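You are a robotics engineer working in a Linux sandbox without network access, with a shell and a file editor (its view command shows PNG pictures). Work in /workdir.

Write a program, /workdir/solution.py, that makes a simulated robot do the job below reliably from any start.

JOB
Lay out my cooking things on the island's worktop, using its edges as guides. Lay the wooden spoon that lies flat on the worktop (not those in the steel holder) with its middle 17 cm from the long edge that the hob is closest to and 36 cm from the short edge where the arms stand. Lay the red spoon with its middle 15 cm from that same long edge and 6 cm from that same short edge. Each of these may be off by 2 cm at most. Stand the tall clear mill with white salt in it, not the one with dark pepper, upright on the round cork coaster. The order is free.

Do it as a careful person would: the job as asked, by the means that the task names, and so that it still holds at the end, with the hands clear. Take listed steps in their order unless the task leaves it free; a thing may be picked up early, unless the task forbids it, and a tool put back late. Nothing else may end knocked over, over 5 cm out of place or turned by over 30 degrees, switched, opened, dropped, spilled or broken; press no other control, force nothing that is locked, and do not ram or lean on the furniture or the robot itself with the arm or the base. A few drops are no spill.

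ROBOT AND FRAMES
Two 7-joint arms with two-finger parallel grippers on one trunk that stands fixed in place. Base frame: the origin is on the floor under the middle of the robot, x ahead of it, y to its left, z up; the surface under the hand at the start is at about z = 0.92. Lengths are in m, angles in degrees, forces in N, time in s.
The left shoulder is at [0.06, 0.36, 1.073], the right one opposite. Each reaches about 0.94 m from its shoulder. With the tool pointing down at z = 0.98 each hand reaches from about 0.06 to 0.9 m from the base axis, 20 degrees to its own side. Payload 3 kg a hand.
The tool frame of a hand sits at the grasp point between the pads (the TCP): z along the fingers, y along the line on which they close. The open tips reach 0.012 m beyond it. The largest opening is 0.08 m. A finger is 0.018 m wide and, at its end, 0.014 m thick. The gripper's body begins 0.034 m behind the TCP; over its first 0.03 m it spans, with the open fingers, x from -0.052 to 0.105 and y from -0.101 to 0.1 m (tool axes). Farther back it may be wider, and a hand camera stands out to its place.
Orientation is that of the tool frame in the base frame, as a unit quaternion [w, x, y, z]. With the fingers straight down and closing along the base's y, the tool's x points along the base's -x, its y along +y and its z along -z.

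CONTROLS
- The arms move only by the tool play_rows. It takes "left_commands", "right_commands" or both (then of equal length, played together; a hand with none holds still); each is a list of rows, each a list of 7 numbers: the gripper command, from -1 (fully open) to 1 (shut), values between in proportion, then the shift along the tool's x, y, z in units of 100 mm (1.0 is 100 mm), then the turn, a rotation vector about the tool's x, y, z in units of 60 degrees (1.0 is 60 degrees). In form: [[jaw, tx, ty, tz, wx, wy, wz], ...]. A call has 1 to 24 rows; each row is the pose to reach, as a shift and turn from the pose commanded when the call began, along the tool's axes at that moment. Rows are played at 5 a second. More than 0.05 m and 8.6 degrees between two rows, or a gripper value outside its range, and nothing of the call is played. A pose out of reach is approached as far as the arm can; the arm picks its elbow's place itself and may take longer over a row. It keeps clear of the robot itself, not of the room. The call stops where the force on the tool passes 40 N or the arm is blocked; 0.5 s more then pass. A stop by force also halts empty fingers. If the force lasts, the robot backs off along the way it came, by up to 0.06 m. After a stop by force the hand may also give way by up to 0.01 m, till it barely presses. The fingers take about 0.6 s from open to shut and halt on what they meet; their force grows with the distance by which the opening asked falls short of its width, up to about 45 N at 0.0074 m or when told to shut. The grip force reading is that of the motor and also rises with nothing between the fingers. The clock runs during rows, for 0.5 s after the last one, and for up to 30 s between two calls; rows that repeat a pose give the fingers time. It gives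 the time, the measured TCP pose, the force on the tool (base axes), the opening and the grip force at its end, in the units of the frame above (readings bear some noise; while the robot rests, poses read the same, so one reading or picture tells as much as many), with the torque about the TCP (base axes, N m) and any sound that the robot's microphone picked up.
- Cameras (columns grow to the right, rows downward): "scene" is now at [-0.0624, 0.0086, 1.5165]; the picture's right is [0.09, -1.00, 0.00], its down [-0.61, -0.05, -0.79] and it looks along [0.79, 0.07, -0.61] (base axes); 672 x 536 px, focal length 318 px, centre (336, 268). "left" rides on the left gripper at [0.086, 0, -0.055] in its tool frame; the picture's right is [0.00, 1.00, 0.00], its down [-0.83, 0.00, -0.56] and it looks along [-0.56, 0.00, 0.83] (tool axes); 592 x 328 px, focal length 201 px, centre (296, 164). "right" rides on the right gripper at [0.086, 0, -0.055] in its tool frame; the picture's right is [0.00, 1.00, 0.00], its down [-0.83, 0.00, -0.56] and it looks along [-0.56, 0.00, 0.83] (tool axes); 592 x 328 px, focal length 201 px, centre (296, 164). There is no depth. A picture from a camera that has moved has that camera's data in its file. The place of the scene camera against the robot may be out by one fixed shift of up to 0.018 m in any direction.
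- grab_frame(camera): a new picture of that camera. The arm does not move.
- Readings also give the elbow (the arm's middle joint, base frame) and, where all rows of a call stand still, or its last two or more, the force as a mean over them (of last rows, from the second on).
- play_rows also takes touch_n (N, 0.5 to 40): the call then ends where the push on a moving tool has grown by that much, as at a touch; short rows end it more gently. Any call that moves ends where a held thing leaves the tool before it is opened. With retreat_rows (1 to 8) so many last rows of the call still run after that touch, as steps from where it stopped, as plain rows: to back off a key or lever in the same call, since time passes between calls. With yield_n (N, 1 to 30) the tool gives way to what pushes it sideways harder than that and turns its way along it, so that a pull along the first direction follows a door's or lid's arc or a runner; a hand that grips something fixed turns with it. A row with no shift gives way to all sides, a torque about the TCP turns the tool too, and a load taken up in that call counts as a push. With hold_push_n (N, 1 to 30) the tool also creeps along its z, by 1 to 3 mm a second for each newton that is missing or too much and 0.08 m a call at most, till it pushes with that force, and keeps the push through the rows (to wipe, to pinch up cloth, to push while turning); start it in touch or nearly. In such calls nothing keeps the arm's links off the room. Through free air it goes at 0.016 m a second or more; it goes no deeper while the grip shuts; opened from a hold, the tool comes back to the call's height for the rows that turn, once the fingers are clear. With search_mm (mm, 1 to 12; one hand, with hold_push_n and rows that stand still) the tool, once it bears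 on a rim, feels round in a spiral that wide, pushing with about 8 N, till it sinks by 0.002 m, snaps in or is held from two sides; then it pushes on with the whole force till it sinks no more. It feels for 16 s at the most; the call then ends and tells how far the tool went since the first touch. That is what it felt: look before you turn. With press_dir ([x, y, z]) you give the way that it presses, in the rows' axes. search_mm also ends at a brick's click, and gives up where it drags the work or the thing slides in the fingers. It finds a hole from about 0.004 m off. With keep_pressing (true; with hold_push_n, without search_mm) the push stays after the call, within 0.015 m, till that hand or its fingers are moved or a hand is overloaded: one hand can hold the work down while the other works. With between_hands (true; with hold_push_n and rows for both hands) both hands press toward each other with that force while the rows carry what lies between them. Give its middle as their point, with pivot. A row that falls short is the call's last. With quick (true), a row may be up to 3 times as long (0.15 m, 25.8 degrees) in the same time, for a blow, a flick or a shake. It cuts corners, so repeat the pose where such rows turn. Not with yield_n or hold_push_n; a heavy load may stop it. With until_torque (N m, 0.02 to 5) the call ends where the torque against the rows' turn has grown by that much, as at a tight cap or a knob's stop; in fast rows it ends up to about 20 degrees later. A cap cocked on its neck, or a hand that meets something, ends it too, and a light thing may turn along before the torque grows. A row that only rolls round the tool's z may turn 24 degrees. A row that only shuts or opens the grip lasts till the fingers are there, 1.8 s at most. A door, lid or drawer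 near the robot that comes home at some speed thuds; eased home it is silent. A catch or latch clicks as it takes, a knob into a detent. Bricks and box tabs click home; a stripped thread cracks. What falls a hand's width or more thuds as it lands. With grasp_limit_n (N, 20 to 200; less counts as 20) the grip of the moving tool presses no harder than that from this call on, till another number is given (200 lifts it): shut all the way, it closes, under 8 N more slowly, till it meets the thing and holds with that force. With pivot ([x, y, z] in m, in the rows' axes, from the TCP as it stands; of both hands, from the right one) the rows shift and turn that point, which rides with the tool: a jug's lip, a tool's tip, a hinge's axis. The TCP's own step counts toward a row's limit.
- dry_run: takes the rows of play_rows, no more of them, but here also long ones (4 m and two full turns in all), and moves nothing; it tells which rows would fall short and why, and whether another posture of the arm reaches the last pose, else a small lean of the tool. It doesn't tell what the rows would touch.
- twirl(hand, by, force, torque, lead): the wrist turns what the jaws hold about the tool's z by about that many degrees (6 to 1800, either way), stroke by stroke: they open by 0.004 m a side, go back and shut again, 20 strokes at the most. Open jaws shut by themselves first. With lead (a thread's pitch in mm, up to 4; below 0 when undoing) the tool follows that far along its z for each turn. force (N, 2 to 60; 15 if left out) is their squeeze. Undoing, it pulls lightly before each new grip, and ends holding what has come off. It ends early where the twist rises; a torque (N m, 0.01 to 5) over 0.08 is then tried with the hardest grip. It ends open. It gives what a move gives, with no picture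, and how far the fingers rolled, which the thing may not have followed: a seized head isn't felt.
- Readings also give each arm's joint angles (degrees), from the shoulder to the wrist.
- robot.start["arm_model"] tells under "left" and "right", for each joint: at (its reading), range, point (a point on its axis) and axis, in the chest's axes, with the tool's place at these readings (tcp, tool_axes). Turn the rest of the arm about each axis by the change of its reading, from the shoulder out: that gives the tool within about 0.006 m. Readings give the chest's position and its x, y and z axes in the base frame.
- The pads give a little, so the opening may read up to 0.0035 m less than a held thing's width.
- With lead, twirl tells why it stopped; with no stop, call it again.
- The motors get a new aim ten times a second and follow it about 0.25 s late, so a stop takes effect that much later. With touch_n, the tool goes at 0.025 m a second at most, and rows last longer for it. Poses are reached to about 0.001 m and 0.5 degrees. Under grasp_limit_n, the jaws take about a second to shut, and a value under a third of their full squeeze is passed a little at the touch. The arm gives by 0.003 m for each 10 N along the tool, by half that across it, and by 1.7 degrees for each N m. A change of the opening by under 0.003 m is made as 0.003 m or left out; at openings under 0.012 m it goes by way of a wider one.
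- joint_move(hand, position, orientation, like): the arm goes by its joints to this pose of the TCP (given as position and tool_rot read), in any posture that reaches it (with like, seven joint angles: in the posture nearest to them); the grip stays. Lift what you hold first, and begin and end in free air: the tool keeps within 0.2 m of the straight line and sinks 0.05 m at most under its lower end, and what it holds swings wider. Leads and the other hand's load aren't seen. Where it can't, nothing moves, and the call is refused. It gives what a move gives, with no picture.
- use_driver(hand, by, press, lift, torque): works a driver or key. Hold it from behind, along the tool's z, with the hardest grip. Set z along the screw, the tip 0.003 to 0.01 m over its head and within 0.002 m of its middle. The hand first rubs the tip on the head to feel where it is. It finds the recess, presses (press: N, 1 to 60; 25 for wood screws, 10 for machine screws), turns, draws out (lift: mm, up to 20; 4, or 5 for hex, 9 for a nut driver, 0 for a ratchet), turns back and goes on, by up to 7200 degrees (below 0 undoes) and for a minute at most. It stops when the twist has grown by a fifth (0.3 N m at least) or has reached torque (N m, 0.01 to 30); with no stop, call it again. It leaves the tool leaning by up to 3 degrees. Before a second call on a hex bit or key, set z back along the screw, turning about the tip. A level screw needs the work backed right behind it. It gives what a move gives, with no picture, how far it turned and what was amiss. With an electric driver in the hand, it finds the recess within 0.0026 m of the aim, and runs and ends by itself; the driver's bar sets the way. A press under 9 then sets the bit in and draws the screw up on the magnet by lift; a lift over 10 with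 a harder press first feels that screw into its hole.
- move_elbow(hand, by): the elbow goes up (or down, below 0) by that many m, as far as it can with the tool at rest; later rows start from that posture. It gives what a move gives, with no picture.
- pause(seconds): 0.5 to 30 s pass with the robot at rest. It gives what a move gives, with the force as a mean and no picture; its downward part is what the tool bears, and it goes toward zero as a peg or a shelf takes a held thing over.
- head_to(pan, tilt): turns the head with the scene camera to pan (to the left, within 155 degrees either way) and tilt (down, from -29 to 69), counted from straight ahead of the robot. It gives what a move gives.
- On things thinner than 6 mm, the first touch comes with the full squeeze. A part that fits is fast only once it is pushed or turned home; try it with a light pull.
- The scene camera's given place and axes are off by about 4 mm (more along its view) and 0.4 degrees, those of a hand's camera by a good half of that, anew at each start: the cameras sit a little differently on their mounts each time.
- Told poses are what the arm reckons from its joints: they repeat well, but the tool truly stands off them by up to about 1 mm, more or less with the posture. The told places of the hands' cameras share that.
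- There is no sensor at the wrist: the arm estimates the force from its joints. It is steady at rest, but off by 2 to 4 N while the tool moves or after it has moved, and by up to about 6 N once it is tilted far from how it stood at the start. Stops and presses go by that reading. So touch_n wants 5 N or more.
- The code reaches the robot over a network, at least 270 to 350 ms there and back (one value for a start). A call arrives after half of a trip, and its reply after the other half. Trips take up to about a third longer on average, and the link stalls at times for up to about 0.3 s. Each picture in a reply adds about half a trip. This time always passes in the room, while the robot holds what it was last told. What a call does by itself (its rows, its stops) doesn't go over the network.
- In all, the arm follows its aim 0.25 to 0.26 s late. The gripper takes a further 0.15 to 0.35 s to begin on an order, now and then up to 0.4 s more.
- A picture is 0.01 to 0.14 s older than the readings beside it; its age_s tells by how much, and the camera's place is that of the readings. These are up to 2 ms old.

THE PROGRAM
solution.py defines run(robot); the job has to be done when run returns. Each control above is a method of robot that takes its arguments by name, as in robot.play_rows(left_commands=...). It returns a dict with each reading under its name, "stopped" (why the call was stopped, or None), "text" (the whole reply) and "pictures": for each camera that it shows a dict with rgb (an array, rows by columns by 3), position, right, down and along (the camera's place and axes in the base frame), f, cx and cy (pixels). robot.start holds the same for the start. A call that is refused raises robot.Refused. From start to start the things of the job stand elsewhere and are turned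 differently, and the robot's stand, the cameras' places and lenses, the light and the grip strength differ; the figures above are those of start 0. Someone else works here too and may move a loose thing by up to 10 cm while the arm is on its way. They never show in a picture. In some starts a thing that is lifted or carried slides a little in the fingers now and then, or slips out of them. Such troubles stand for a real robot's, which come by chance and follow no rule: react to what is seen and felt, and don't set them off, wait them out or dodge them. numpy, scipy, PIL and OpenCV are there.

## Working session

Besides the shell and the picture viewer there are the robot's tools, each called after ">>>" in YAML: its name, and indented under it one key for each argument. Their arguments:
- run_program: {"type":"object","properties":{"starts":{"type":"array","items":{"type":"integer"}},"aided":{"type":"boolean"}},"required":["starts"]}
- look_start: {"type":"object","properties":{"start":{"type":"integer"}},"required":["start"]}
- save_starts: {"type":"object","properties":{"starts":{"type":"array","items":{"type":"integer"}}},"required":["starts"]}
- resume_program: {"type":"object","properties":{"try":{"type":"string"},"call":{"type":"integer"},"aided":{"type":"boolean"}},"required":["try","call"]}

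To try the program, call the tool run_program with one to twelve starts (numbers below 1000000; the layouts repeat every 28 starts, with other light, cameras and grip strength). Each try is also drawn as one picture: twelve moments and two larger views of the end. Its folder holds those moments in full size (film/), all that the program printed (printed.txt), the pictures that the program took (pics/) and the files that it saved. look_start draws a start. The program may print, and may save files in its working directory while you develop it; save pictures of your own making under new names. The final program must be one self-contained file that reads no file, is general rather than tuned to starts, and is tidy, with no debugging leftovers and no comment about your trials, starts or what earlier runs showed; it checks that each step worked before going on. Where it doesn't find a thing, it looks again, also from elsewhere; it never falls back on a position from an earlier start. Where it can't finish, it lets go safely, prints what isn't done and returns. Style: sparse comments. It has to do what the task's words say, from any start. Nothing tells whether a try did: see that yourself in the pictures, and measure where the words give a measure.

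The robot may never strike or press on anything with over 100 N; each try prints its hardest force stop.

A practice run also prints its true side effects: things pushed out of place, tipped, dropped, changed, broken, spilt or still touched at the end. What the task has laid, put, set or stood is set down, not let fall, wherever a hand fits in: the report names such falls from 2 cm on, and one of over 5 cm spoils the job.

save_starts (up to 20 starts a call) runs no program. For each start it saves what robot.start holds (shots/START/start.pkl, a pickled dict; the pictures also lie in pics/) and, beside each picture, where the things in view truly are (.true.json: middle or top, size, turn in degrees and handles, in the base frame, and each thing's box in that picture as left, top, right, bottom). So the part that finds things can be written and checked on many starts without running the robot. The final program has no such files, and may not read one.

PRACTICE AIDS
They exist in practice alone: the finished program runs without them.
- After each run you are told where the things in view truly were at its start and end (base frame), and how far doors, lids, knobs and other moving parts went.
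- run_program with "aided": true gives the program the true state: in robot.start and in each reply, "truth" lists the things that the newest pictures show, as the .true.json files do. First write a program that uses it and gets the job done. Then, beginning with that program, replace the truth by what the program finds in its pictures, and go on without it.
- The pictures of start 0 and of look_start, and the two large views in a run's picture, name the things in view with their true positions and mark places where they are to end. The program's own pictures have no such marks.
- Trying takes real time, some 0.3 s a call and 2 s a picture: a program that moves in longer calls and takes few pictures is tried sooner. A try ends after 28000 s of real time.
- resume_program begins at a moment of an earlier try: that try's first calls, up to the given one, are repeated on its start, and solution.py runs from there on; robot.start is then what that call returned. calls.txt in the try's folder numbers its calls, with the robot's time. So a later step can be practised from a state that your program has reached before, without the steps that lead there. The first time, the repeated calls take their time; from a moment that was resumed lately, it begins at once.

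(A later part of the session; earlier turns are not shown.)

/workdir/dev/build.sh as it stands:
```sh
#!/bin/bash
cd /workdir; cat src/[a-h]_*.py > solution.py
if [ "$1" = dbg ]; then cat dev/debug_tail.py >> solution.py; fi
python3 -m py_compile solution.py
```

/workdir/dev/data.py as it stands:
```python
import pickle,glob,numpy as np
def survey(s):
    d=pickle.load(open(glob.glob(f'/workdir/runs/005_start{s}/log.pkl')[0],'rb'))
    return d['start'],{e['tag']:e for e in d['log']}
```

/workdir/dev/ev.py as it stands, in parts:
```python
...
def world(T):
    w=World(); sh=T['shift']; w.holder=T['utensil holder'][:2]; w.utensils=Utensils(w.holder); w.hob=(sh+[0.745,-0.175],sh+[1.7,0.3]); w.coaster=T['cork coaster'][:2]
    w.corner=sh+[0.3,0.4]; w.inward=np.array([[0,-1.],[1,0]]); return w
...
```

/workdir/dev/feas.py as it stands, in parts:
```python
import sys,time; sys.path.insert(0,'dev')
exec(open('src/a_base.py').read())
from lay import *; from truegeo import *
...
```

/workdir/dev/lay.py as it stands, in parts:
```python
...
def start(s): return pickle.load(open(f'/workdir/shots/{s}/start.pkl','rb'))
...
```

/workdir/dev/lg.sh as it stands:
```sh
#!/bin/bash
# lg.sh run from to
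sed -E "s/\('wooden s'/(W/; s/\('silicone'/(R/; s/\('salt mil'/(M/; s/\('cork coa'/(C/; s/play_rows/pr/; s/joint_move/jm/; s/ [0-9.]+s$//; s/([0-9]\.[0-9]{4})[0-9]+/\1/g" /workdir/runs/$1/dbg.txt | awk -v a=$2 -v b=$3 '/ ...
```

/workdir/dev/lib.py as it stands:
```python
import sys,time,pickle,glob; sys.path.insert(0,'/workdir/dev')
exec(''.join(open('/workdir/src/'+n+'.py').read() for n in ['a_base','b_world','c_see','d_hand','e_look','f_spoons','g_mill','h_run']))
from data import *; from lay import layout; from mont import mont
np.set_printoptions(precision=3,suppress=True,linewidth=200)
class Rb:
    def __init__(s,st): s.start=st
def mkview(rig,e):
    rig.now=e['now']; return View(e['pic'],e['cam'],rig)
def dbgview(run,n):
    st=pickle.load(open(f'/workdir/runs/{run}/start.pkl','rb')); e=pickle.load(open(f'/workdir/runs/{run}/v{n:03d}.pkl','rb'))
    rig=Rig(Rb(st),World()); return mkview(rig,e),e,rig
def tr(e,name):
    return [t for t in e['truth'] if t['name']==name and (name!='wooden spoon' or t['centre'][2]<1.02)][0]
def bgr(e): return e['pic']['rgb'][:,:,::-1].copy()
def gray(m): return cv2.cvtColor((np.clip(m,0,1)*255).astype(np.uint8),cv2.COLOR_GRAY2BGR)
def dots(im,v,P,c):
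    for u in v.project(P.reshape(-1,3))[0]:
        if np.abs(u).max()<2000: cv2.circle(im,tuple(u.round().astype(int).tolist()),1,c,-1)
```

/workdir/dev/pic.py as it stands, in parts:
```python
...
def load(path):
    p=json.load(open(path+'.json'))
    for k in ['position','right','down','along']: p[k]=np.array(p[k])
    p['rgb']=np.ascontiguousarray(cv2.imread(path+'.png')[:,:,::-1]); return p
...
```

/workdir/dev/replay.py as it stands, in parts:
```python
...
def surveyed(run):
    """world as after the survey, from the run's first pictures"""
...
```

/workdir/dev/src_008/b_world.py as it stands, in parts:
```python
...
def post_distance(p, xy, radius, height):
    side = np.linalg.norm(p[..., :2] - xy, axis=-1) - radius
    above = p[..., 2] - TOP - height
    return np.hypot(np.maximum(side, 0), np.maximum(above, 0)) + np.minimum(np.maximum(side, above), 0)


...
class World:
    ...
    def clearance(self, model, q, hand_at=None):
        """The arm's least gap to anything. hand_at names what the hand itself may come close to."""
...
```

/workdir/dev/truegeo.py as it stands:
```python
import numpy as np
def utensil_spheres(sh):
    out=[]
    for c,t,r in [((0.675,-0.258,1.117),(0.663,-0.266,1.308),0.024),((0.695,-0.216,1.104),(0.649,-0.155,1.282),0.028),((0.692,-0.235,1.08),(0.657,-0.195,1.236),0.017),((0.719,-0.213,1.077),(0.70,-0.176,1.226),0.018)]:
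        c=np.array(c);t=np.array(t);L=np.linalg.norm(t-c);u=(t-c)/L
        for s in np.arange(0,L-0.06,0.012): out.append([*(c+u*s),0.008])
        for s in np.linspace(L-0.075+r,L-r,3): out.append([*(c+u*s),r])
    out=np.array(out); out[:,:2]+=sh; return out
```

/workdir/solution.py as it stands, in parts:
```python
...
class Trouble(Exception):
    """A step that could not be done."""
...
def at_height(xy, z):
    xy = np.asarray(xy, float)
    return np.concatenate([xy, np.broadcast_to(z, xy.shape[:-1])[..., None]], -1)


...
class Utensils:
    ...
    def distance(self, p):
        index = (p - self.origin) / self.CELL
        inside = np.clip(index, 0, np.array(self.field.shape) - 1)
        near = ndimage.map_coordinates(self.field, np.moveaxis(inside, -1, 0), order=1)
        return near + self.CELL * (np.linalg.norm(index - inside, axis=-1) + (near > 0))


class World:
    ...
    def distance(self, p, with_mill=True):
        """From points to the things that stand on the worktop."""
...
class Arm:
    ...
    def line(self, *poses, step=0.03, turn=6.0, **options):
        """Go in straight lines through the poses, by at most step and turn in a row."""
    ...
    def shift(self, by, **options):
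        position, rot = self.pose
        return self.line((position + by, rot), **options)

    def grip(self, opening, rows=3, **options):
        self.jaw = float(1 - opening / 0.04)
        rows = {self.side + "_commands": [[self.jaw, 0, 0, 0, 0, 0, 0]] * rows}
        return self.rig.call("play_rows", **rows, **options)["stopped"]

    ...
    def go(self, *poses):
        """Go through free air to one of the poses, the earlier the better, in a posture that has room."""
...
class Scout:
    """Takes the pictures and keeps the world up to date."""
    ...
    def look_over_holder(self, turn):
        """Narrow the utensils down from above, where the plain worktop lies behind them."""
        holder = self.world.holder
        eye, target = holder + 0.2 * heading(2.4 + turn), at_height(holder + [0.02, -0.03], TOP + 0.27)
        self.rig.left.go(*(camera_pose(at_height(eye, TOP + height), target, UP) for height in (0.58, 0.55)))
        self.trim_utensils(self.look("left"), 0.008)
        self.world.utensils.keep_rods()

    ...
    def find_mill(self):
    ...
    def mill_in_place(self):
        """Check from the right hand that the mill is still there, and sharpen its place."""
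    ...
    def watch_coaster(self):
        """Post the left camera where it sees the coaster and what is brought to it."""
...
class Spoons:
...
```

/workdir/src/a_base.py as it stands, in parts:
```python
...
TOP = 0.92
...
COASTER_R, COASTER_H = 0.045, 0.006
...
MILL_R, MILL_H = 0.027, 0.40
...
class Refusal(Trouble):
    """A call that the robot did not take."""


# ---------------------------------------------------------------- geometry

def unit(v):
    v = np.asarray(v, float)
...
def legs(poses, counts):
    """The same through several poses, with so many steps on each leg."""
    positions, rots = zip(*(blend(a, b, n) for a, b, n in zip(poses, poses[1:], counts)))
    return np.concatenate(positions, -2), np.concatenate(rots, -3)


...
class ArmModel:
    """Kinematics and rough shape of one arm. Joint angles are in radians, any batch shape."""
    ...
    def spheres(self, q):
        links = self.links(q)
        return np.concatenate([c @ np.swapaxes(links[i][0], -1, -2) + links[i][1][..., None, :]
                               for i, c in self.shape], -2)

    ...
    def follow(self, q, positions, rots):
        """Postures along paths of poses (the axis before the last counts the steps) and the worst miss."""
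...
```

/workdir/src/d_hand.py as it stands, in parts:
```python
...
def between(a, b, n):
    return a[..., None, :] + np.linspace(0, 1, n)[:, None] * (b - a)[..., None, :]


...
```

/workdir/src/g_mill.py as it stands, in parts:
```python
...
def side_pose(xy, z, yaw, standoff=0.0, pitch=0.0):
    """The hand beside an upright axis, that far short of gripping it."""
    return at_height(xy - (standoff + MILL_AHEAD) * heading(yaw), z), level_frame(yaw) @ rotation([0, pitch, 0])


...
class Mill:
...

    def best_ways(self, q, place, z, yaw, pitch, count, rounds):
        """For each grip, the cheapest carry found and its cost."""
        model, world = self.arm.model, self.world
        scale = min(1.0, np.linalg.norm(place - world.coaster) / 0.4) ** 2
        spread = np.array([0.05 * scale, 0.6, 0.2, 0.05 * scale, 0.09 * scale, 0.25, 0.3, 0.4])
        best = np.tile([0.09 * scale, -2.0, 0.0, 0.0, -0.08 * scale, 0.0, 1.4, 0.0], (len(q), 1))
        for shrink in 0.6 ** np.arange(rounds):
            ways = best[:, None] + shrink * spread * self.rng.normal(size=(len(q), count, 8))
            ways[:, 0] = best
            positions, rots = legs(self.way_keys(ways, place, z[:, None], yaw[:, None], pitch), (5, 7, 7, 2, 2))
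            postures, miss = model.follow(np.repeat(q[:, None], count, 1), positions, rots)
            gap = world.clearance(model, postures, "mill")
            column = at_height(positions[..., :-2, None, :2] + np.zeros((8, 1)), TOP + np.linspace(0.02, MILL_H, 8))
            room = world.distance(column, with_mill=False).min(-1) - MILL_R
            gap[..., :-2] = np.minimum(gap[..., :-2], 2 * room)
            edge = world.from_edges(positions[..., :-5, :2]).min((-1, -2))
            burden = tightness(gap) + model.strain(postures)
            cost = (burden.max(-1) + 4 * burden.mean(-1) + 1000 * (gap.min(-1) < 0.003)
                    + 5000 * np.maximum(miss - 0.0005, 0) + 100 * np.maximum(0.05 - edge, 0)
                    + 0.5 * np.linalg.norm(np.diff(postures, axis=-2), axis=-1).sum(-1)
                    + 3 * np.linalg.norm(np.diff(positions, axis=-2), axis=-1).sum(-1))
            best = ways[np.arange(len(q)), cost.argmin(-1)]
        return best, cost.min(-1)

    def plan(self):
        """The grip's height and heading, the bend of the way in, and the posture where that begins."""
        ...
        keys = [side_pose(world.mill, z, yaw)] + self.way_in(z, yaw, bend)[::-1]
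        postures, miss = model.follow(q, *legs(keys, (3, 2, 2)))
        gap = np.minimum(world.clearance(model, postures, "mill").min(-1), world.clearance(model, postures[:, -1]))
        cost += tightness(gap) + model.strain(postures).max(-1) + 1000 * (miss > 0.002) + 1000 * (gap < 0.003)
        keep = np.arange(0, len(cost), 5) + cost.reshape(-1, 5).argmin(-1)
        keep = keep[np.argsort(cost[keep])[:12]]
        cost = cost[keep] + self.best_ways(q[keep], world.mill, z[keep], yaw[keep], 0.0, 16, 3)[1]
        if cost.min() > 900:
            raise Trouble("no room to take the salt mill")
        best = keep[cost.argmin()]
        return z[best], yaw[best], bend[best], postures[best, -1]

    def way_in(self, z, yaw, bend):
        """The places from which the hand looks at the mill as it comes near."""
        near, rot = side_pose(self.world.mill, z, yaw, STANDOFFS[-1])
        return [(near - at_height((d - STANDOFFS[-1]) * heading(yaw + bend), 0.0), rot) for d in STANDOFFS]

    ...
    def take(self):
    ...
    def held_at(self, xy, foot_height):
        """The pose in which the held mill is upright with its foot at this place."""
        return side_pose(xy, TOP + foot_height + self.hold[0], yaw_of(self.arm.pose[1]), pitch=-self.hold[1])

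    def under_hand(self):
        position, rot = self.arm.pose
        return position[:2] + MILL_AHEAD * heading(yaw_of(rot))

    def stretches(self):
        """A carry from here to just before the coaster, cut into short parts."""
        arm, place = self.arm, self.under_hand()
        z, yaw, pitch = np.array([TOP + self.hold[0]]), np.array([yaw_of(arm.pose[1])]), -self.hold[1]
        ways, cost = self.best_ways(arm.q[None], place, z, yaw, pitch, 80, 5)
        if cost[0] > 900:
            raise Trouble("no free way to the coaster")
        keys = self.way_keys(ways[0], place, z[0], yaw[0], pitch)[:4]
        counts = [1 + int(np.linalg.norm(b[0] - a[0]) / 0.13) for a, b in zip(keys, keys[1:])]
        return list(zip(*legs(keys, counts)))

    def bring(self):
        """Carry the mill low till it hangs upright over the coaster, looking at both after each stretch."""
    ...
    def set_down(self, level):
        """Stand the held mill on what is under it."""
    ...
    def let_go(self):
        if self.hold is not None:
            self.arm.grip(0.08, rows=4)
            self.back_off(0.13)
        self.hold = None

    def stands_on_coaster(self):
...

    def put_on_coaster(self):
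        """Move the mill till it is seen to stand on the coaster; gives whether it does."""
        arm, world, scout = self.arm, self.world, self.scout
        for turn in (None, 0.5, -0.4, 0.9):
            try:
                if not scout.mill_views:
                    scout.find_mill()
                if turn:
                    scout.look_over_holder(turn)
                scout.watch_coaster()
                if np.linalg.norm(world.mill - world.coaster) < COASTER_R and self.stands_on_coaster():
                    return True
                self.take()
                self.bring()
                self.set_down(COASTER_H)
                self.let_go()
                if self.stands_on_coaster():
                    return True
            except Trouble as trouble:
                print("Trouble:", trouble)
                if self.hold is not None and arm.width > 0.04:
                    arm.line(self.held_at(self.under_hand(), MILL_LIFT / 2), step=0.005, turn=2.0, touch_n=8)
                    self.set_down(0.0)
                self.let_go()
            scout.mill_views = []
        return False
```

```bash
cd /workdir; export OMP_NUM_THREADS=1 OPENBLAS_NUM_THREADS=1; cat > dev/fmap.py <<'E'
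exec(open('/workdir/dev/replay.py').read())
rig,sc,T,es=surveyed(sys.argv[1]); w=rig.world; m=Mill(rig,sc); arm=rig.right; H=T['utensil holder'][:2]
ys=(0.04,0.0,-0.05,-0.1,-0.16,-0.27)
print(sys.argv[1],'holder',H,'dy',ys)
for dx in (0.38,0.33,0.28,0.23,0.18,0.13,0.09,0.04,-0.03,-0.1):
    row=[]
    for dy in ys:
        w.mill=H+[dx,dy]
        if np.hypot(dx,dy)<0.085: row.append('   .    '); continue
        try:
            z,yaw,bend,q=m.plan(); ps,_=arm.model.follow(q,*legs(m.way_in(z,yaw,bend)+[side_pose(w.mill,z,yaw)],(4,4,4)))
            row.append('%2d,%3d,%2d'%((z-TOP)*100,np.degrees(yaw),w.clearance(arm.model,ps,'mill').min()*1e3))
        except Trouble as e: row.append('  reach  ' if 'reach' in str(e) else '  ROOM   ')
    print('%5.2f'%dx,' | '.join(row),flush=True)
E
python3 dev/fmap.py 010_start208 > /tmp/f1 & python3 dev/fmap.py 010_start235 > /tmp/f2; wait; cat /tmp/f1 /tmp/f2
```

```text
010_start208 holder [ 0.765 -0.245] dy (0.04, 0.0, -0.05, -0.1, -0.16, -0.27)
 0.38   reach   |   reach   |   reach   |   reach   |   reach   |   reach  
 0.33   reach   |   reach   |   reach   |   reach   |   reach   |   reach  
 0.28   reach   |   reach   |   reach   |   reach   |   reach   |   reach  
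 0.23   reach   |   ROOM    | 17, 40,25 | 18, 35,49 | 20, 21,51 |   reach  
 0.18 25, 63,10 | 28, 59,37 | 28, 55,51 | 21, 56,51 | 21, 42,51 | 21, 32,51
 0.13 29, 73,12 | 29, 74,24 | 26, 73,35 | 21, 70,51 | 21, 52,51 | 21, 13,51
 0.09   ROOM    | 28, 87, 2 | 26, 83,31 | 24, 80,51 | 21, 56,51 | 21, 55,51
 0.04    .     |    .     |    .     | 24, 92,51 | 21, 57,51 | 21, 43,51
-0.03    .     |    .     |    .     | 21, 72,51 | 21, 54,51 | 21, 42,51
-0.10 20,-20,51 | 20, -7,45 | 21, 37,51 | 21, 78,51 | 21, 63,51 | 21, 54,51
010_start235 holder [ 0.715 -0.245] dy (0.04, 0.0, -0.05, -0.1, -0.16, -0.27)
 0.38   reach   |   reach   |   reach   |   reach   |   reach   |   reach  
 0.33   reach   |   reach   |   reach   |   reach   |   reach   |   reach  
 0.28   reach   |   ROOM    | 17, 41,25 | 18, 33,52 | 18, 21,52 |   reach  
 0.23 24, 61,32 | 24, 58,49 | 21, 55,52 | 21, 37,52 | 21, 43,52 | 21, 15,52
 0.18 29, 73,51 | 27, 73,52 | 24, 72,52 | 21, 65,52 | 21, 54,52 | 21, 34,52
 0.13 29, 88,36 | 29, 87,42 | 25, 85,51 | 21, 72,52 | 21, 57,52 | 21, 50,52
 0.09 29, 98,18 | 29, 97,16 | 28, 94,47 | 22, 91,52 | 21, 59,52 | 21, 42,52
 0.04    .     |    .     |    .     |   ROOM    | 21, 47,52 | 21, 36,52
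-0.03    .     |    .     |    .     | 21, 72,52 | 21, 59,52 | 21, 53,52
-0.10 20,-19,52 | 20, -6,44 | 21, 39,52 | 21, 61,52 | 21, 52,52 | 21, 41,52
```

```bash
cd /workdir; export OMP_NUM_THREADS=1 OPENBLAS_NUM_THREADS=1; cat > dev/events.py <<'E'
exec(open('/workdir/dev/lib.py').read())
import os,re,ast
for pat in sys.argv[1:]:
  for d in sorted(glob.glob('/workdir/runs/'+pat)):
    L=open(d+'/dbg.txt').read().splitlines(); st=pickle.load(open(d+'/start.pkl','rb')); model=ArmModel(st,'right')
    last={}; held={'left':False,'right':False}; touched=set(); ev=[]; holds=[]; q=None; near=1; stops=0; slides=[]
    for l in L:
        m=re.match(r'(\d+) pic (\w+) (\[.*\])',l)
        if m:
            for name,c,tilt in ast.literal_eval(m[3]):
                c=np.array(c); side='right' if name=='salt mil' else 'left'
                if name in last and np.linalg.norm(c-last[name])>0.004 and (name=='cork coa' or side not in touched and not held[side]): ev.append((int(m[1]),name,(c-last[name]).round(3).tolist()))
                last[name]=c
            touched={s for s in held if held[s]}
        m=re.match(r'(\d+) (\w+) (left|right) t \S+ (\[.*?\]) w (\S+) F (\[.*?\]) q (\[.*?\]) ?(.*)',l)
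        if m:
            s=m[3]; wd=float(m[5]); held[s]=wd<(0.025 if s=='left' else 0.07)
            if held[s]: touched.add(s)
            if s=='right':
                qn=np.radians(ast.literal_eval(m[7]))
                if m[2]=='joint_move' and q is not None and 'salt mil' in last and int(m[1])>20:
                    g=(post_distance(model.spheres(between(q,qn,30)),last['salt mil'][:2],MILL_R,MILL_H)-model.radii).min(); near=min(near,g)
                q=qn; stops+=bool(m[8]) and held[s]
        m=re.match(r'  see_hold .*\]\] (\[.*?\])',l)
        if m and (not holds or holds[-1]!=m[1]): holds.append(m[1])
        m=re.match(r'  slide .* -> (\S+)',l)
        if m and float(m[1]): slides.append(m[1])
    print(os.path.basename(d)[-3:],'near %d'%(near*1e3),'stops',stops,'moved',ev,'holds',' '.join(holds),'slides',slides,[l for l in L if l.startswith('  !')][:3])
E
python3 dev/events.py '009*' '008*'
```

```text
200 near 92 stops 1 moved [] holds [0.2149, 0.0] slides [] []
201 near 95 stops 1 moved [] holds [0.2954, 0.0] slides [] []
202 near 91 stops 1 moved [] holds [0.216, 0.0] [0.2144, 0.0578] slides [] []
203 near 73 stops 1 moved [] holds [0.2076, 0.0] slides [] []
204 near 97 stops 1 moved [] holds [0.3004, 0.0] [0.2919, -0.0] [0.2981, -0.0363] slides [] []
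205 near 102 stops 1 moved [] holds [0.2944, 0.0] [0.3009, 0.0] [0.3102, -0.0] slides [] []
206 near 97 stops 1 moved [] holds [0.2144, 0.0] slides [] []
207 near 96 stops 2 moved [] holds [0.17, 0.0] [0.1907, 0.0] slides [] []
208 near 448 stops 0 moved [] holds  slides [] ["  ! plan Trouble('no room to take the salt mill')", "  ! plan Trouble('no room to take the salt mill')", "  ! plan Trouble('no room to take the salt mill')"]
209 near 98 stops 1 moved [] holds [0.2155, 0.0] slides [] []
210 near 93 stops 1 moved [] holds [0.2158, 0.0] slides [] []
211 near 98 stops 1 moved [] holds [0.2152, 0.0] slides ['-0.01'] []
145 near 124 stops 1 moved [] holds [0.2965, 0.0] slides [] []
147 near 69 stops 4 moved [] holds [0.2082, 0.0] [0.2306, 0.039] [0.2471, 0.0] [0.274, 0.0373] [0.2955, 0.065] [0.319, 0.0] slides [] []
148 near 130 stops 1 moved [] holds [0.2956, 0.0] [0.3019, -0.0] slides [] []
151 near 139 stops 1 moved [] holds [0.1732, 0.0] slides [] []
163 near 131 stops 2 moved [] holds [0.1632, -0.0] [0.1732, 0.0386] [0.1996, 0.0484] [0.2086, 0.0557] slides [] []
```

```bash
cd /workdir; python3 - <<'E'
def sub(f,a,b):
    s=open(f).read(); assert s.count(a)==1,(f,a,s.count(a)); open(f,'w').write(s.replace(a,b))
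sub('src/g_mill.py','''        best = np.tile([0.09 * scale, -2.0, 0.0, 0.0, -0.08 * scale, 0.0, 1.4, 0.0], (len(q), 1))
''','''        best = np.tile([0.09 * scale, -2.0, 0.0, 0.0, -0.08 * scale, 0.0, 1.4, 0.0], (len(q), 1))
        at_first = np.minimum(world.clearance(model, q, "mill"), self.room(place))
        least = np.minimum(0.003, at_first - 0.005)[:, None]
''')
sub('src/g_mill.py','''            column = at_height(positions[..., :-2, None, :2] + np.zeros((8, 1)), TOP + np.linspace(0.02, MILL_H, 8))
            room = world.distance(column, with_mill=False).min(-1) - MILL_R
            gap[..., :-2] = np.minimum(gap[..., :-2], 2 * room)
''','''            gap[..., :-2] = np.minimum(gap[..., :-2], self.room(positions[..., :-2, :2]))
''')
sub('src/g_mill.py','''1000 * (gap.min(-1) < 0.003)
                    + 5000''','''1000 * (gap.min(-1) < least)
                    + 5000''')
sub('src/g_mill.py','''    def best_ways(self''','''    def room(self, places):
        """The gap round the mill at these places; it counts double, as the mill's shape is well known."""
        column = at_height(places[..., None, :] + np.zeros((8, 1)), TOP + np.linspace(0.02, MILL_H, 8))
        return 2 * (self.world.distance(column, with_mill=False).min(-1) - MILL_R)

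    def best_ways(self''')
sub('src/g_mill.py','''                if not scout.mill_views:
                    scout.find_mill()
''','''                if not (scout.mill_views and scout.mill_in_place()):
                    scout.find_mill()
''')
E
cat > dev/hooks_tail.py <<'E'

_once = set()
def _first(k):
    if k in _once: return False
    _once.add(k); print('  HOOK', k, file=_log, flush=True); return True
_mplan = Mill.plan
def _h(self):
    if _first('mill moved'): self.world.mill = self.world.mill + [-0.055, -0.06]
    return _mplan(self)
Mill.plan = _h
_splan = Spoons.plan
def _h2(self, name, goal):
    if name == 'wooden' and _first('wooden moved'): self.world.spoons[name] = self.world.spoons[name] + [-0.06, 0.06, 0.3]
    return _splan(self, name, goal)
Spoons.plan = _h2
_chk = Spoons.check_hold; _n = [0]
def _h3(self, name):
    if name == 'red':
        _n[0] += 1
        if _n[0] == 2 and _first('red dropped'):
            self.arm.shift([0, 0.03, 0]); self.arm.grip(0.03); self.arm.grip(0.0)
    return _chk(self, name)
Spoons.check_hold = _h3
_see = Mill.see_hold; _m = [0]
def _h4(self):
    r = _see(self); _m[0] += 1
    if _m[0] == 4 and _first('cap'): raise Trouble('the salt mill has slid down to its cap')
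    return r
Mill.see_hold = _h4
_watch = Scout.watch_coaster
def _h5(self):
    if _first('coaster moved'): self.world.coaster = self.world.coaster + [0.07, 0.06]
    return _watch(self)
Scout.watch_coaster = _h5
E
dev/build.sh dbg; cat dev/hooks_tail.py >> solution.py
```

```text
(no output)
```

>>> run_program:
  starts: [236,229,224,226]
  aided: true

```text
start 236: the program ran to its end; ended at 318 s after 182 calls; force stops 0; side effects: none; picture: runs/011_start236/film.png
truly, at the start (base frame, m): wooden spoon middle [0.43, 0.13, 0.927], turned 90.0 degrees; island far end top [0.55, 0.03, 0.92], turned 90.0 degrees; silicone spoon middle [0.679, 0.049, 0.927], turned 90.0 degrees; salt mill middle [0.927, -0.216, 1.085], turned -75.0 degrees; cork coaster middle [0.48, -0.285, 0.923], turned -50.0 degrees; wooden spoon middle [0.745, -0.216, 1.104], turned 129.0 degrees; wooden spoon middle [0.725, -0.258, 1.117], turned -153.0 degrees; wooden spoon middle [0.742, -0.235, 1.08], turned 131.0 degrees; silicone spatula middle [0.769, -0.213, 1.077], turned 121.0 degrees
truly, at the end (base frame, m): wooden spoon middle [0.706, 0.231, 0.927], turned 90.0 degrees; island far end top [0.55, 0.03, 0.92], turned 90.0 degrees; silicone spoon middle [0.404, 0.249, 0.927], turned 90.0 degrees; salt mill middle [0.478, -0.278, 1.091], turned -37.0 degrees; cork coaster middle [0.48, -0.285, 0.923], turned -50.0 degrees; salt mill top middle [0.478, -0.277, 1.283], turned to 0.2 degrees (shut 0.0, open 360.0)
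truly, parts that move: salt mill top turns from 0 (shut) to 360 (open) degrees: -0 at the start, -0 to 0.2 on the way, 0.2 at the end; right front burner knob turns from 0 (shut) to 160 (open) degrees: 0 at the start, 0 to 0 on the way, 0 at the end; pepper mill top turns from 0 (shut) to 360 (open) degrees: 0 at the start, 0 to 0 on the way, 0 at the end
Trouble: the red spoon is not in the fingers
Trouble: the salt mill has slid down to its cap
Done.

start 229: the program ran to its end; ended at 282 s after 163 calls; force stops 0; side effects: none; picture: runs/011_start229/film.png
truly, at the start (base frame, m): wooden spoon middle [0.405, 0.06, 0.927], turned 90.0 degrees; island far end top [0.5, 0.03, 0.92], turned 90.0 degrees; silicone spoon middle [0.599, 0.02, 0.927], turned 90.0 degrees; salt mill middle [0.865, -0.225, 1.085], turned 39.0 degrees; cork coaster middle [0.525, -0.228, 0.923], turned 143.0 degrees; wooden spoon middle [0.675, -0.258, 1.117], turned -153.0 degrees; wooden spoon middle [0.695, -0.216, 1.104], turned 129.0 degrees; wooden spoon middle [0.692, -0.235, 1.08], turned 131.0 degrees; silicone spatula middle [0.719, -0.213, 1.077], turned 121.0 degrees; salt mill top middle [0.865, -0.225, 1.277], turned to -0.0 degrees (shut 0.0, open 360.0); utensil holder middle [0.715, -0.245, 1.02], turned 90.0 degrees
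truly, at the end (base frame, m): wooden spoon middle [0.658, 0.23, 0.927], turned 90.0 degrees; island far end top [0.5, 0.03, 0.92], turned 90.0 degrees; silicone spoon middle [0.358, 0.25, 0.927], turned 90.0 degrees; salt mill middle [0.525, -0.223, 1.091], turned 41.0 degrees; cork coaster middle [0.525, -0.228, 0.923], turned 143.0 degrees; salt mill top middle [0.525, -0.223, 1.283], turned to -0.6 degrees (shut 0.0, open 360.0)
truly, parts that move: salt mill top turns from 0 (shut) to 360 (open) degrees: -0 at the start, -0.6 to -0 on the way, -0.6 at the end; right front burner knob turns from 0 (shut) to 160 (open) degrees: 0 at the start, 0 to 0 on the way, 0 at the end; pepper mill top turns from 0 (shut) to 360 (open) degrees: 0 at the start, 0 to 0 on the way, 0 at the end
Trouble: the red spoon is not in the fingers
Trouble: the salt mill has slid down to its cap
Done.

start 224: the program ran to its end; ended at 281 s after 164 calls; force stops 0; side effects: none; picture: runs/011_start224/film.png
truly, at the start (base frame, m): wooden spoon middle [0.526, 0.236, 0.927], turned 90.0 degrees; island far end top [0.5, 0.03, 0.92], turned 90.0 degrees; silicone spoon middle [0.387, 0.013, 0.927], turned 90.0 degrees; salt mill middle [0.88, -0.42, 1.085], turned 158.0 degrees; cork coaster middle [0.394, -0.286, 0.923], turned -91.0 degrees; wooden spoon middle [0.675, -0.258, 1.117], turned -153.0 degrees; wooden spoon middle [0.695, -0.216, 1.104], turned 129.0 degrees; wooden spoon middle [0.692, -0.235, 1.08], turned 131.0 degrees; silicone spatula middle [0.719, -0.213, 1.077], turned 121.0 degrees; utensil holder middle [0.715, -0.245, 1.02], turned 90.0 degrees
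truly, at the end (base frame, m): wooden spoon middle [0.656, 0.233, 0.927], turned 90.0 degrees; island far end top [0.5, 0.03, 0.92], turned 90.0 degrees; silicone spoon middle [0.357, 0.248, 0.927], turned 91.0 degrees; salt mill middle [0.393, -0.282, 1.091], turned -147.0 degrees; cork coaster middle [0.394, -0.286, 0.923], turned -91.0 degrees; salt mill top middle [0.393, -0.282, 1.283], turned to -0.3 degrees (shut 0.0, open 360.0)
truly, parts that move: salt mill top turns from 0 (shut) to 360 (open) degrees: 0 at the start, -0.3 to 0 on the way, -0.3 at the end; right front burner knob turns from 0 (shut) to 160 (open) degrees: 0 at the start, 0 to 0 on the way, 0 at the end; pepper mill top turns from 0 (shut) to 360 (open) degrees: 0 at the start, 0 to 0 on the way, 0 at the end
Trouble: the red spoon is not in the fingers
Trouble: the salt mill has slid down to its cap
Done.

start 226: the program ran to its end; ended at 291 s after 170 calls; force stops 0; side effects: none; picture: runs/011_start226/film.png
truly, at the start (base frame, m): wooden spoon middle [0.527, 0.105, 0.927], turned 90.0 degrees; island far end top [0.5, 0.03, 0.92], turned 90.0 degrees; silicone spoon middle [0.688, 0.042, 0.927], turned 90.0 degrees; salt mill middle [0.823, -0.432, 1.085], turned 22.0 degrees; cork coaster middle [0.348, -0.087, 0.923], turned -79.0 degrees; wooden spoon middle [0.675, -0.258, 1.117], turned -153.0 degrees; wooden spoon middle [0.695, -0.216, 1.104], turned 129.0 degrees; wooden spoon middle [0.692, -0.235, 1.08], turned 131.0 degrees; silicone spatula middle [0.719, -0.213, 1.077], turned 121.0 degrees; utensil holder middle [0.715, -0.245, 1.02], turned 90.0 degrees
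truly, at the end (base frame, m): wooden spoon middle [0.66, 0.231, 0.927], turned 90.0 degrees; island far end top [0.5, 0.03, 0.92], turned 90.0 degrees; silicone spoon middle [0.356, 0.254, 0.927], turned 90.0 degrees; salt mill middle [0.347, -0.085, 1.091], turned 89.0 degrees; cork coaster middle [0.348, -0.087, 0.923], turned -79.0 degrees; salt mill top middle [0.347, -0.085, 1.283], turned to 0.3 degrees (shut 0.0, open 360.0)
truly, parts that move: salt mill top turns from 0 (shut) to 360 (open) degrees: 0 at the start, 0 to 0.3 on the way, 0.3 at the end; right front burner knob turns from 0 (shut) to 160 (open) degrees: 0 at the start, 0 to 0 on the way, 0 at the end
Trouble: the red spoon is not in the fingers
Trouble: the salt mill has slid down to its cap
Done.
```

```bash
cd /workdir; dev/lg.sh 011_start236 13 182 150 | grep -v -E " pic |spot_coaster|find_edges|miss |best_ways|find_post" | sed -E 's/ F \[[^]]*\]//; s/ q \[[^]]*\]//' | cut -c1-120 | awk 'NR<=14 || NR>=72'
```

```text
13 jm left t 33.9 [0.6375, -0.1315, 1.4009] w 0.0799 
15 jm left t 36.9 [0.5193, -0.0949, 1.2593] w 0.0799 
16 jm left t 39.1 [0.3878, 0.1463, 1.3082] w 0.0799 
  find_coaster [] -> [0.4797, -0.2863] 
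  find_spoon ['wooden'] -> [0.43, 0.1271, 1.5768] 
  find_spoon ['red'] -> [0.6781, 0.0468, 1.576] 
  next_move [] -> ['wooden', [0.555, 0.1776, 1.5698]] 
  HOOK wooden moved
  plan ['wooden'] -> [[0.3237, -0.6055, 0.1471, 2.7731, 0.1013, 0.9711, -0.8771], [0.4625, 0.1824, 1.7233], [0.02, -0.0,
18 jm left t 43.6 [0.3643, 0.2063, 1.0234] w 0.0799 
  find_spoon ['wooden', 0.45] -> [0.4321, 0.1273, 1.5741] 
  sight ['wooden'] -> 0.1165 
  plan ['wooden'] -> [[0.4618, -0.2987, 0.057, 2.5251, 0.0213, 0.9146, -1.0641], [0.4935, 0.1525, 1.572], [0.02, -0.0, -
20 jm left t 46.5 [0.4323, 0.1475, 1.0227] w 0.0799 
65 pr left t 119.7 [0.4052, 0.2669, 0.9487] w 0.0113 
66 pr left t 121.9 [0.4045, 0.267, 0.9327] w 0.0113 stopped in row 6 (left hand): the force on t
67 pr left t 123.0 [0.4048, 0.2671, 0.9335] w 0.0113 
68 pr left t 124.6 [0.4048, 0.2671, 0.9335] w 0.0324 
69 pr left t 126.4 [0.4053, 0.2675, 1.024] w 0.0324 
70 pr left t 128.1 [0.4056, 0.2673, 1.0237] w 0.0797 
71 jm left t 130.8 [0.415, 0.1569, 1.3081] w 0.0797 
  find_spoon ['wooden'] -> [0.553, 0.1783, 1.5759] 
  find_spoon ['red'] -> [0.4036, 0.2478, 1.5724] 
  next_move [] -> ['wooden', [0.7051, 0.2278, 1.5694]] 
  plan ['wooden'] -> [[0.4151, -0.0316, -0.0973, 2.2363, -0.0037, 0.9365, -1.2457], [0.629, 0.2031, 1.5727], [0.02, -0.0
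73 jm left t 135.0 [0.5533, 0.1985, 1.0226] w 0.0797 
  find_spoon ['wooden', 0.45] -> [0.5563, 0.1773, 1.5726] 
  sight ['wooden'] -> 0.0037 
75 pr left t 137.3 [0.5558, 0.1985, 0.9688] w 0.0317 
  find_spoon ['wooden', 0.45] -> [0.5565, 0.181, 1.5682] 
  sight ['wooden'] -> 0.0007 
77 pr left t 139.1 [0.5567, 0.1976, 0.9532] w 0.0317 
78 pr left t 141.1 [0.5563, 0.1984, 0.9328] w 0.0317 
79 pr left t 143.0 [0.5565, 0.1984, 0.9332] w 0.0113 
80 pr left t 144.6 [0.5571, 0.1987, 0.9625] w 0.0113 
81 pr left t 147.2 [0.7035, 0.2476, 0.9638] w 0.0113 
  slide ['wooden'] -> 0.0 
83 pr left t 149.2 [0.7049, 0.2483, 0.9479] w 0.0113 
84 pr left t 151.6 [0.7041, 0.2482, 0.9354] w 0.0113 stopped in row 6 (left hand): the force on the
85 pr left t 152.6 [0.704, 0.2482, 0.9363] w 0.0113 
86 pr left t 154.4 [0.7046, 0.2483, 0.937] w 0.0319 
87 pr left t 156.3 [0.7042, 0.2479, 1.0262] w 0.0324 
88 pr left t 158.1 [0.7042, 0.2478, 1.0263] w 0.0797 
89 jm left t 160.8 [0.415, 0.1575, 1.3079] w 0.0797 
  find_spoon ['wooden'] -> [0.7037, 0.2289, 1.5723] 
  find_spoon ['red'] -> [0.4032, 0.2473, 1.5736] 
  mill_in_place [] -> True 
  HOOK coaster moved
92 jm left t 168.2 [0.5753, 0.0727, 1.1817] w 0.0797 
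  find_coaster [] -> [0.4797, -0.2826] 
  find_coaster [] -> [0.4803, -0.2876] 
95 jm left t 171.0 [0.5043, 0.0126, 1.1815] w 0.0797 
  HOOK mill moved
  plan [] -> [1.215, 1.3748, -0.3, [-0.8151, 0.9196, 0.8285, 1.0308, 0.9473, 1.4972, 1.4203]] 
98 jm right t 175.6 [0.7557, -0.4821, 1.1794] w 0.0799 
99 jm right t 177.5 [0.8064, -0.4353, 1.2155] w 0.0799 
  mill_in_place [] -> False 
101 pr right t 179.4 [0.8066, -0.4353, 1.2153] w 0.0799 
  plan [] -> [1.1916, 1.1552, 0.0, [-0.593, 0.7772, 0.5551, 1.1731, 1.2765, 1.2326, 1.2767]] 
105 jm right t 185.1 [0.8579, -0.3762, 1.1915] w 0.0799 
  mill_in_place [] -> True 
107 pr right t 187.9 [0.8874, -0.3119, 1.1913] w 0.0799 
  mill_in_place [] -> True 
109 pr right t 190.5 [0.9084, -0.263, 1.1915] w 0.0799 
  mill_in_place [] -> True 
111 pr right t 193.7 [0.9271, -0.2188, 1.1907] w 0.0799 
112 pr right t 196.1 [0.927, -0.2185, 1.1913] w 0.053 
113 pr right t 198.0 [0.9198, -0.2198, 1.2104] w 0.053 
  see_hold [] -> [[0.9217, -0.2225, 0.9408], ['View', 'View', 'View']] [0.2707, 0.0]
117 pr right t 205.1 [0.9232, -0.3168, 1.2094] w 0.053 
  see_hold [] -> [[0.9226, -0.3169, 0.9357], ['View', 'View', 'View']] [0.2707, 0.0]
121 pr right t 211.9 [0.9247, -0.4144, 1.2106] w 0.053 
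  see_hold [] -> [[0.9264, -0.4175, 0.9399], ['View', 'View', 'View']] [0.2707, 0.0]
125 pr right t 218.1 [0.8552, -0.4616, 1.2114] w 0.053 
  see_hold [] -> [[0.856, -0.4628, 0.9424], ['View', 'View', 'View']] [0.2707, 0.0]
  HOOK cap
129 pr right t 221.8 [0.8559, -0.462, 1.2004] w 0.053 
130 pr right t 224.7 [0.8552, -0.4619, 1.1913] w 0.053 stopped in row 10 (right hand): the force o
131 pr right t 226.9 [0.8552, -0.4619, 1.1913] w 0.0799 
132 pr right t 230.2 [0.7807, -0.5679, 1.1913] w 0.0799 
136 jm left t 236.6 [0.5038, -0.0916, 1.1094] w 0.0797 
137 jm left t 239.7 [0.5946, -0.2094, 1.4004] w 0.0797 
139 jm left t 243.7 [0.5097, -0.0776, 1.1413] w 0.0797 
140 jm left t 246.8 [0.5046, 0.0124, 1.1818] w 0.0797 
  plan [] -> [1.1351, 0.9571, 0.0, [-0.5955, 0.6319, -0.0437, 1.4176, 1.5858, 1.5979, 1.0925]] 
143 jm right t 251.3 [0.7552, -0.6051, 1.1354] w 0.0799 
  mill_in_place [] -> True 
145 pr right t 254.2 [0.7951, -0.5497, 1.1348] w 0.0799 
  mill_in_place [] -> True 
147 pr right t 256.8 [0.8242, -0.507, 1.135] w 0.0799 
  mill_in_place [] -> True 
149 pr right t 259.9 [0.8536, -0.4651, 1.1347] w 0.0799 
150 pr right t 261.9 [0.8537, -0.4649, 1.1351] w 0.053 
151 pr right t 263.7 [0.8456, -0.4646, 1.1548] w 0.053 
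  see_hold [] -> [[0.8494, -0.4649, 0.9405], ['View', 'View', 'View']] [0.2147, 0.0]
155 pr right t 272.6 [0.7289, -0.4348, 1.1537] w 0.053 
  see_hold [] -> [[0.731, -0.434, 0.9405], ['View', 'View', 'View']] [0.2147, 0.0]
159 pr right t 280.0 [0.6287, -0.3875, 1.1548] w 0.053 
  see_hold [] -> [[0.6293, -0.3882, 0.9397], ['View', 'View', 'View']] [0.2147, 0.0]
163 pr right t 286.6 [0.5479, -0.3486, 1.155] w 0.053 
  see_hold [] -> [[0.5459, -0.351, 0.9393], ['View', 'View', 'View']] [0.2147, 0.0]
167 pr right t 293.4 [0.4805, -0.2832, 1.1536] w 0.053 
  see_hold [] -> [[0.478, -0.2833, 0.9379], ['View', 'View', 'View']] [0.2147, 0.0]
171 pr right t 298.9 [0.4805, -0.2833, 1.1415] w 0.053 stopped in row 12 (right hand): the force o
172 pr right t 301.0 [0.4805, -0.2833, 1.1415] w 0.0799 
173 pr right t 304.2 [0.51, -0.4092, 1.1414] w 0.0799 
  find_coaster [] -> None 
  stands_on_coaster [] -> True 
177 jm left t 311.8 [0.4148, 0.1574, 1.3084] w 0.0797 
  find_spoon ['wooden'] -> [0.7035, 0.2287, 1.5721] 
  find_spoon ['red'] -> [0.4034, 0.2476, 1.5715] 
  stands_on_coaster [] -> True 
182 jm right t 317.8 [0.3, -0.6597, 1.1801] w 0.0799 
```

View /workdir/runs/011_start236/film.png

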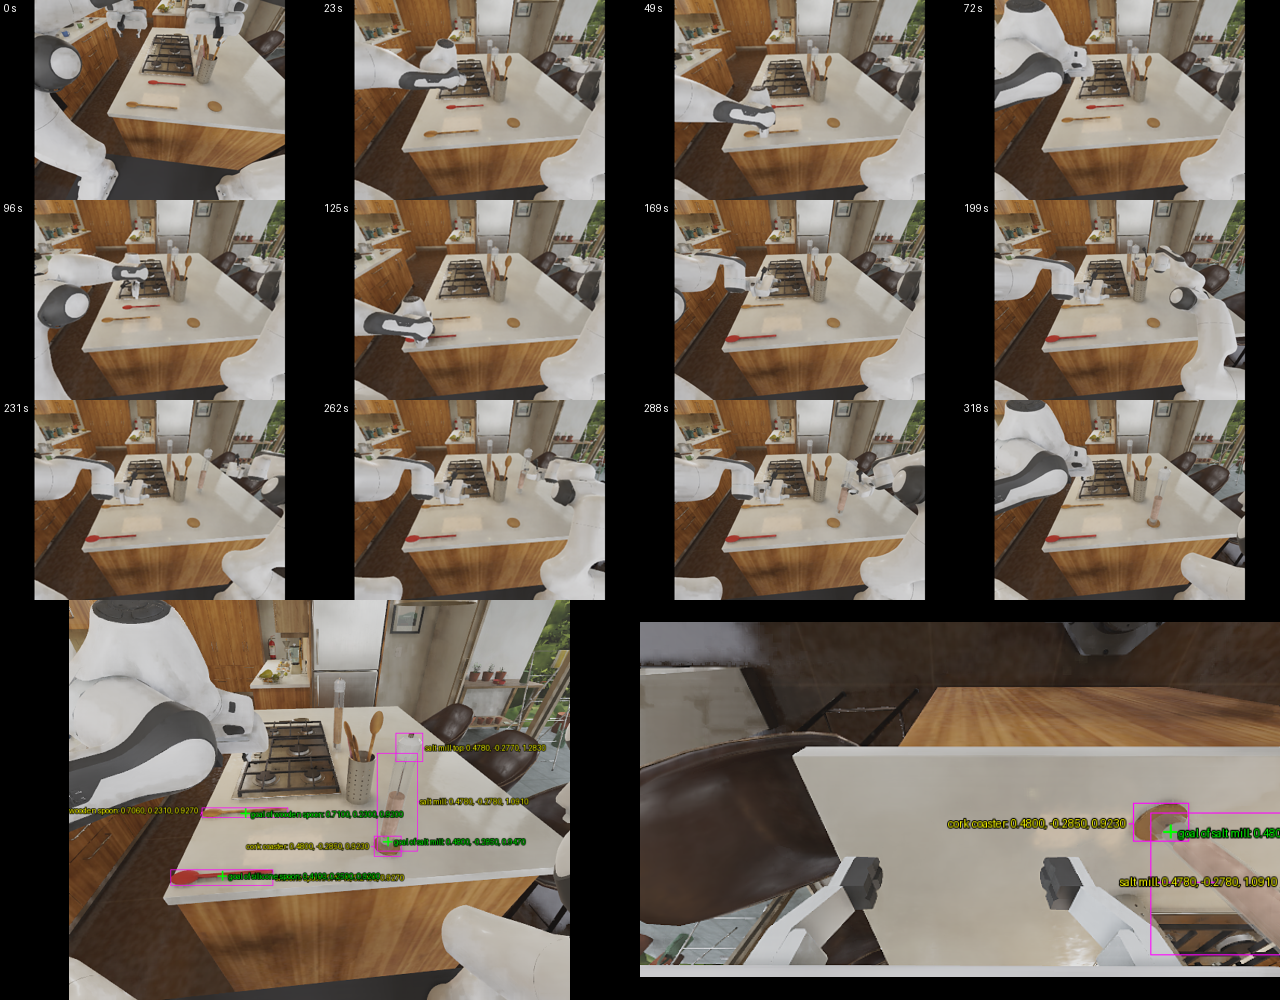

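```bash
cd /workdir; python3 - <<'E'
def sub(f,a,b):
    s=open(f).read(); assert s.count(a)==1,(f,a,s.count(a)); open(f,'w').write(s.replace(a,b))
sub('src/a_base.py','''    """A call that the robot did not take."""
''','''    """A call that the robot did not take."""


class NoRoom(Trouble):
    """No way was found between the things on the worktop."""
''')
s=open('src/g_mill.py').read()
s=s.replace('raise Trouble("no room to take the salt mill")','raise NoRoom("no room to take the salt mill")').replace('raise Trouble("no free way to the coaster")','raise NoRoom("no free way to the coaster")')
a=s.index('    def put_on_coaster')
s=s[:a]+'''    def give_up_hold(self):
        """Stand the mill where it is, but not on the coaster's rim, and let go."""
        if self.hold is not None and self.arm.width > 0.04:
            place, level = self.under_hand(), 0.0
            if np.linalg.norm(place - self.world.coaster) < COASTER_R + MILL_R + 0.01:
                place, level = self.world.coaster, COASTER_H
            self.arm.line(self.held_at(place, level + 0.01), step=0.005, turn=2.0, touch_n=8)
            self.set_down(level)
        self.let_go()

    def put_on_coaster(self):
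        """Move the mill till it is seen to stand on the coaster; gives whether it does."""
        world, scout, cramped = self.world, self.scout, False
        for attempt in range(5):
            try:
                if attempt or not (scout.mill_views and scout.mill_in_place()):
                    scout.find_mill()
                if cramped:
                    scout.look_over_holder(0.45 * (-1) ** attempt)
                scout.watch_coaster()
                if np.linalg.norm(world.mill - world.coaster) < COASTER_R and self.stands_on_coaster():
                    return True
                self.take()
                self.bring()
                self.set_down(COASTER_H)
                self.let_go()
                if self.stands_on_coaster():
                    return True
            except Trouble as trouble:
                print("Trouble:", trouble)
                cramped = isinstance(trouble, NoRoom)
                self.give_up_hold()
        return False
'''
open('src/g_mill.py','w').write(s)
E
dev/build.sh; awk 'length>120{print FILENAME":"FNR": "length}' src/*.py; python3 -m pyflakes solution.py 2>&1 | head; python3 - <<'E'
import re,ast
s=open('/workdir/solution.py').read()
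for n in set(re.findall(r'def (\w+)',s))|set(re.findall(r'\b[A-Z][A-Z_]{2,}\b',s)):
    if len(re.findall(r'\b'+n+r'\b',s))<2: print('once',n)
E
awk 'length>120{print FILENAME":"FNR": "$0}' src/*.py
```

```text
src/c_see.py:48: 121
src/c_see.py:236: 126
src/c_see.py:265: 128
src/c_see.py:314: 154
src/f_spoons.py:84: 121
src/f_spoons.py:91: 125
src/f_spoons.py:156: 135
src/g_mill.py:30: 131
src/g_mill.py:80: 124
src/g_mill.py:231: 122
python3.13: No module named pyflakes
once run
once MORPH_ELLIPSE
once MORPH_OPEN
src/c_see.py:48:             "wooden": ramp(yellow, 0.08, 0.28) * ramp(red, 0.03, 0.12) * ramp(pink, 0.3, 0.15) * ramp(light, -1.1, -0.8),
src/c_see.py:236:     view.maps["near utensil"] = cv2.dilate(view.maps["utensil"], cv2.getStructuringElement(cv2.MORPH_ELLIPSE, (reach, reach)))
src/c_see.py:265:         return view.contrast("wooden", *(at_height(xy + (COASTER_R + d) * spokes, TOP + 0.75 * COASTER_H) for d in (-rim, rim)))
src/c_see.py:314:         centre = np.median(points[on_line] @ along) * along + np.median(points[on_line] @ heading(angles[k] + np.pi / 2)) * heading(angles[k] + np.pi / 2)
src/f_spoons.py:84:         cost = 15 * np.abs(offset - 0.02) + 8 * np.abs(lean_from) + 3 * np.abs(lean_to) + 0.5 * detour + 0.5 * (flip < 0)
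src/f_spoons.py:91:         points, widths = spoon_points(name, np.concatenate([between(a, b, 6)[:, 1:] for a, b in zip(places, places[1:])], 1))
src/f_spoons.py:156:         score, _ = spoon_score(self.scout.look("left"), name, place + at_height(np.outer(slides, heading(place[2])), 0.0), 0.005, 0.03)
src/g_mill.py:30:         spots = (place, first, (first + last) / 2 + np.stack([mid_x, mid_y], -1), last, coaster, coaster - 0.09 * heading(end_yaw))
src/g_mill.py:80:                 q, miss = model.solve(q[keep] + rng.normal(0, 0.2 * spread, (count, 7)), *side_pose(world.mill, z, yaw), 12)
src/g_mill.py:231:             if not arm.line(raised(down, -0.01), step=0.0015, turn=1.0, touch_n=6) or arm.pose[0][2] < down[0][2] + 0.004:
```

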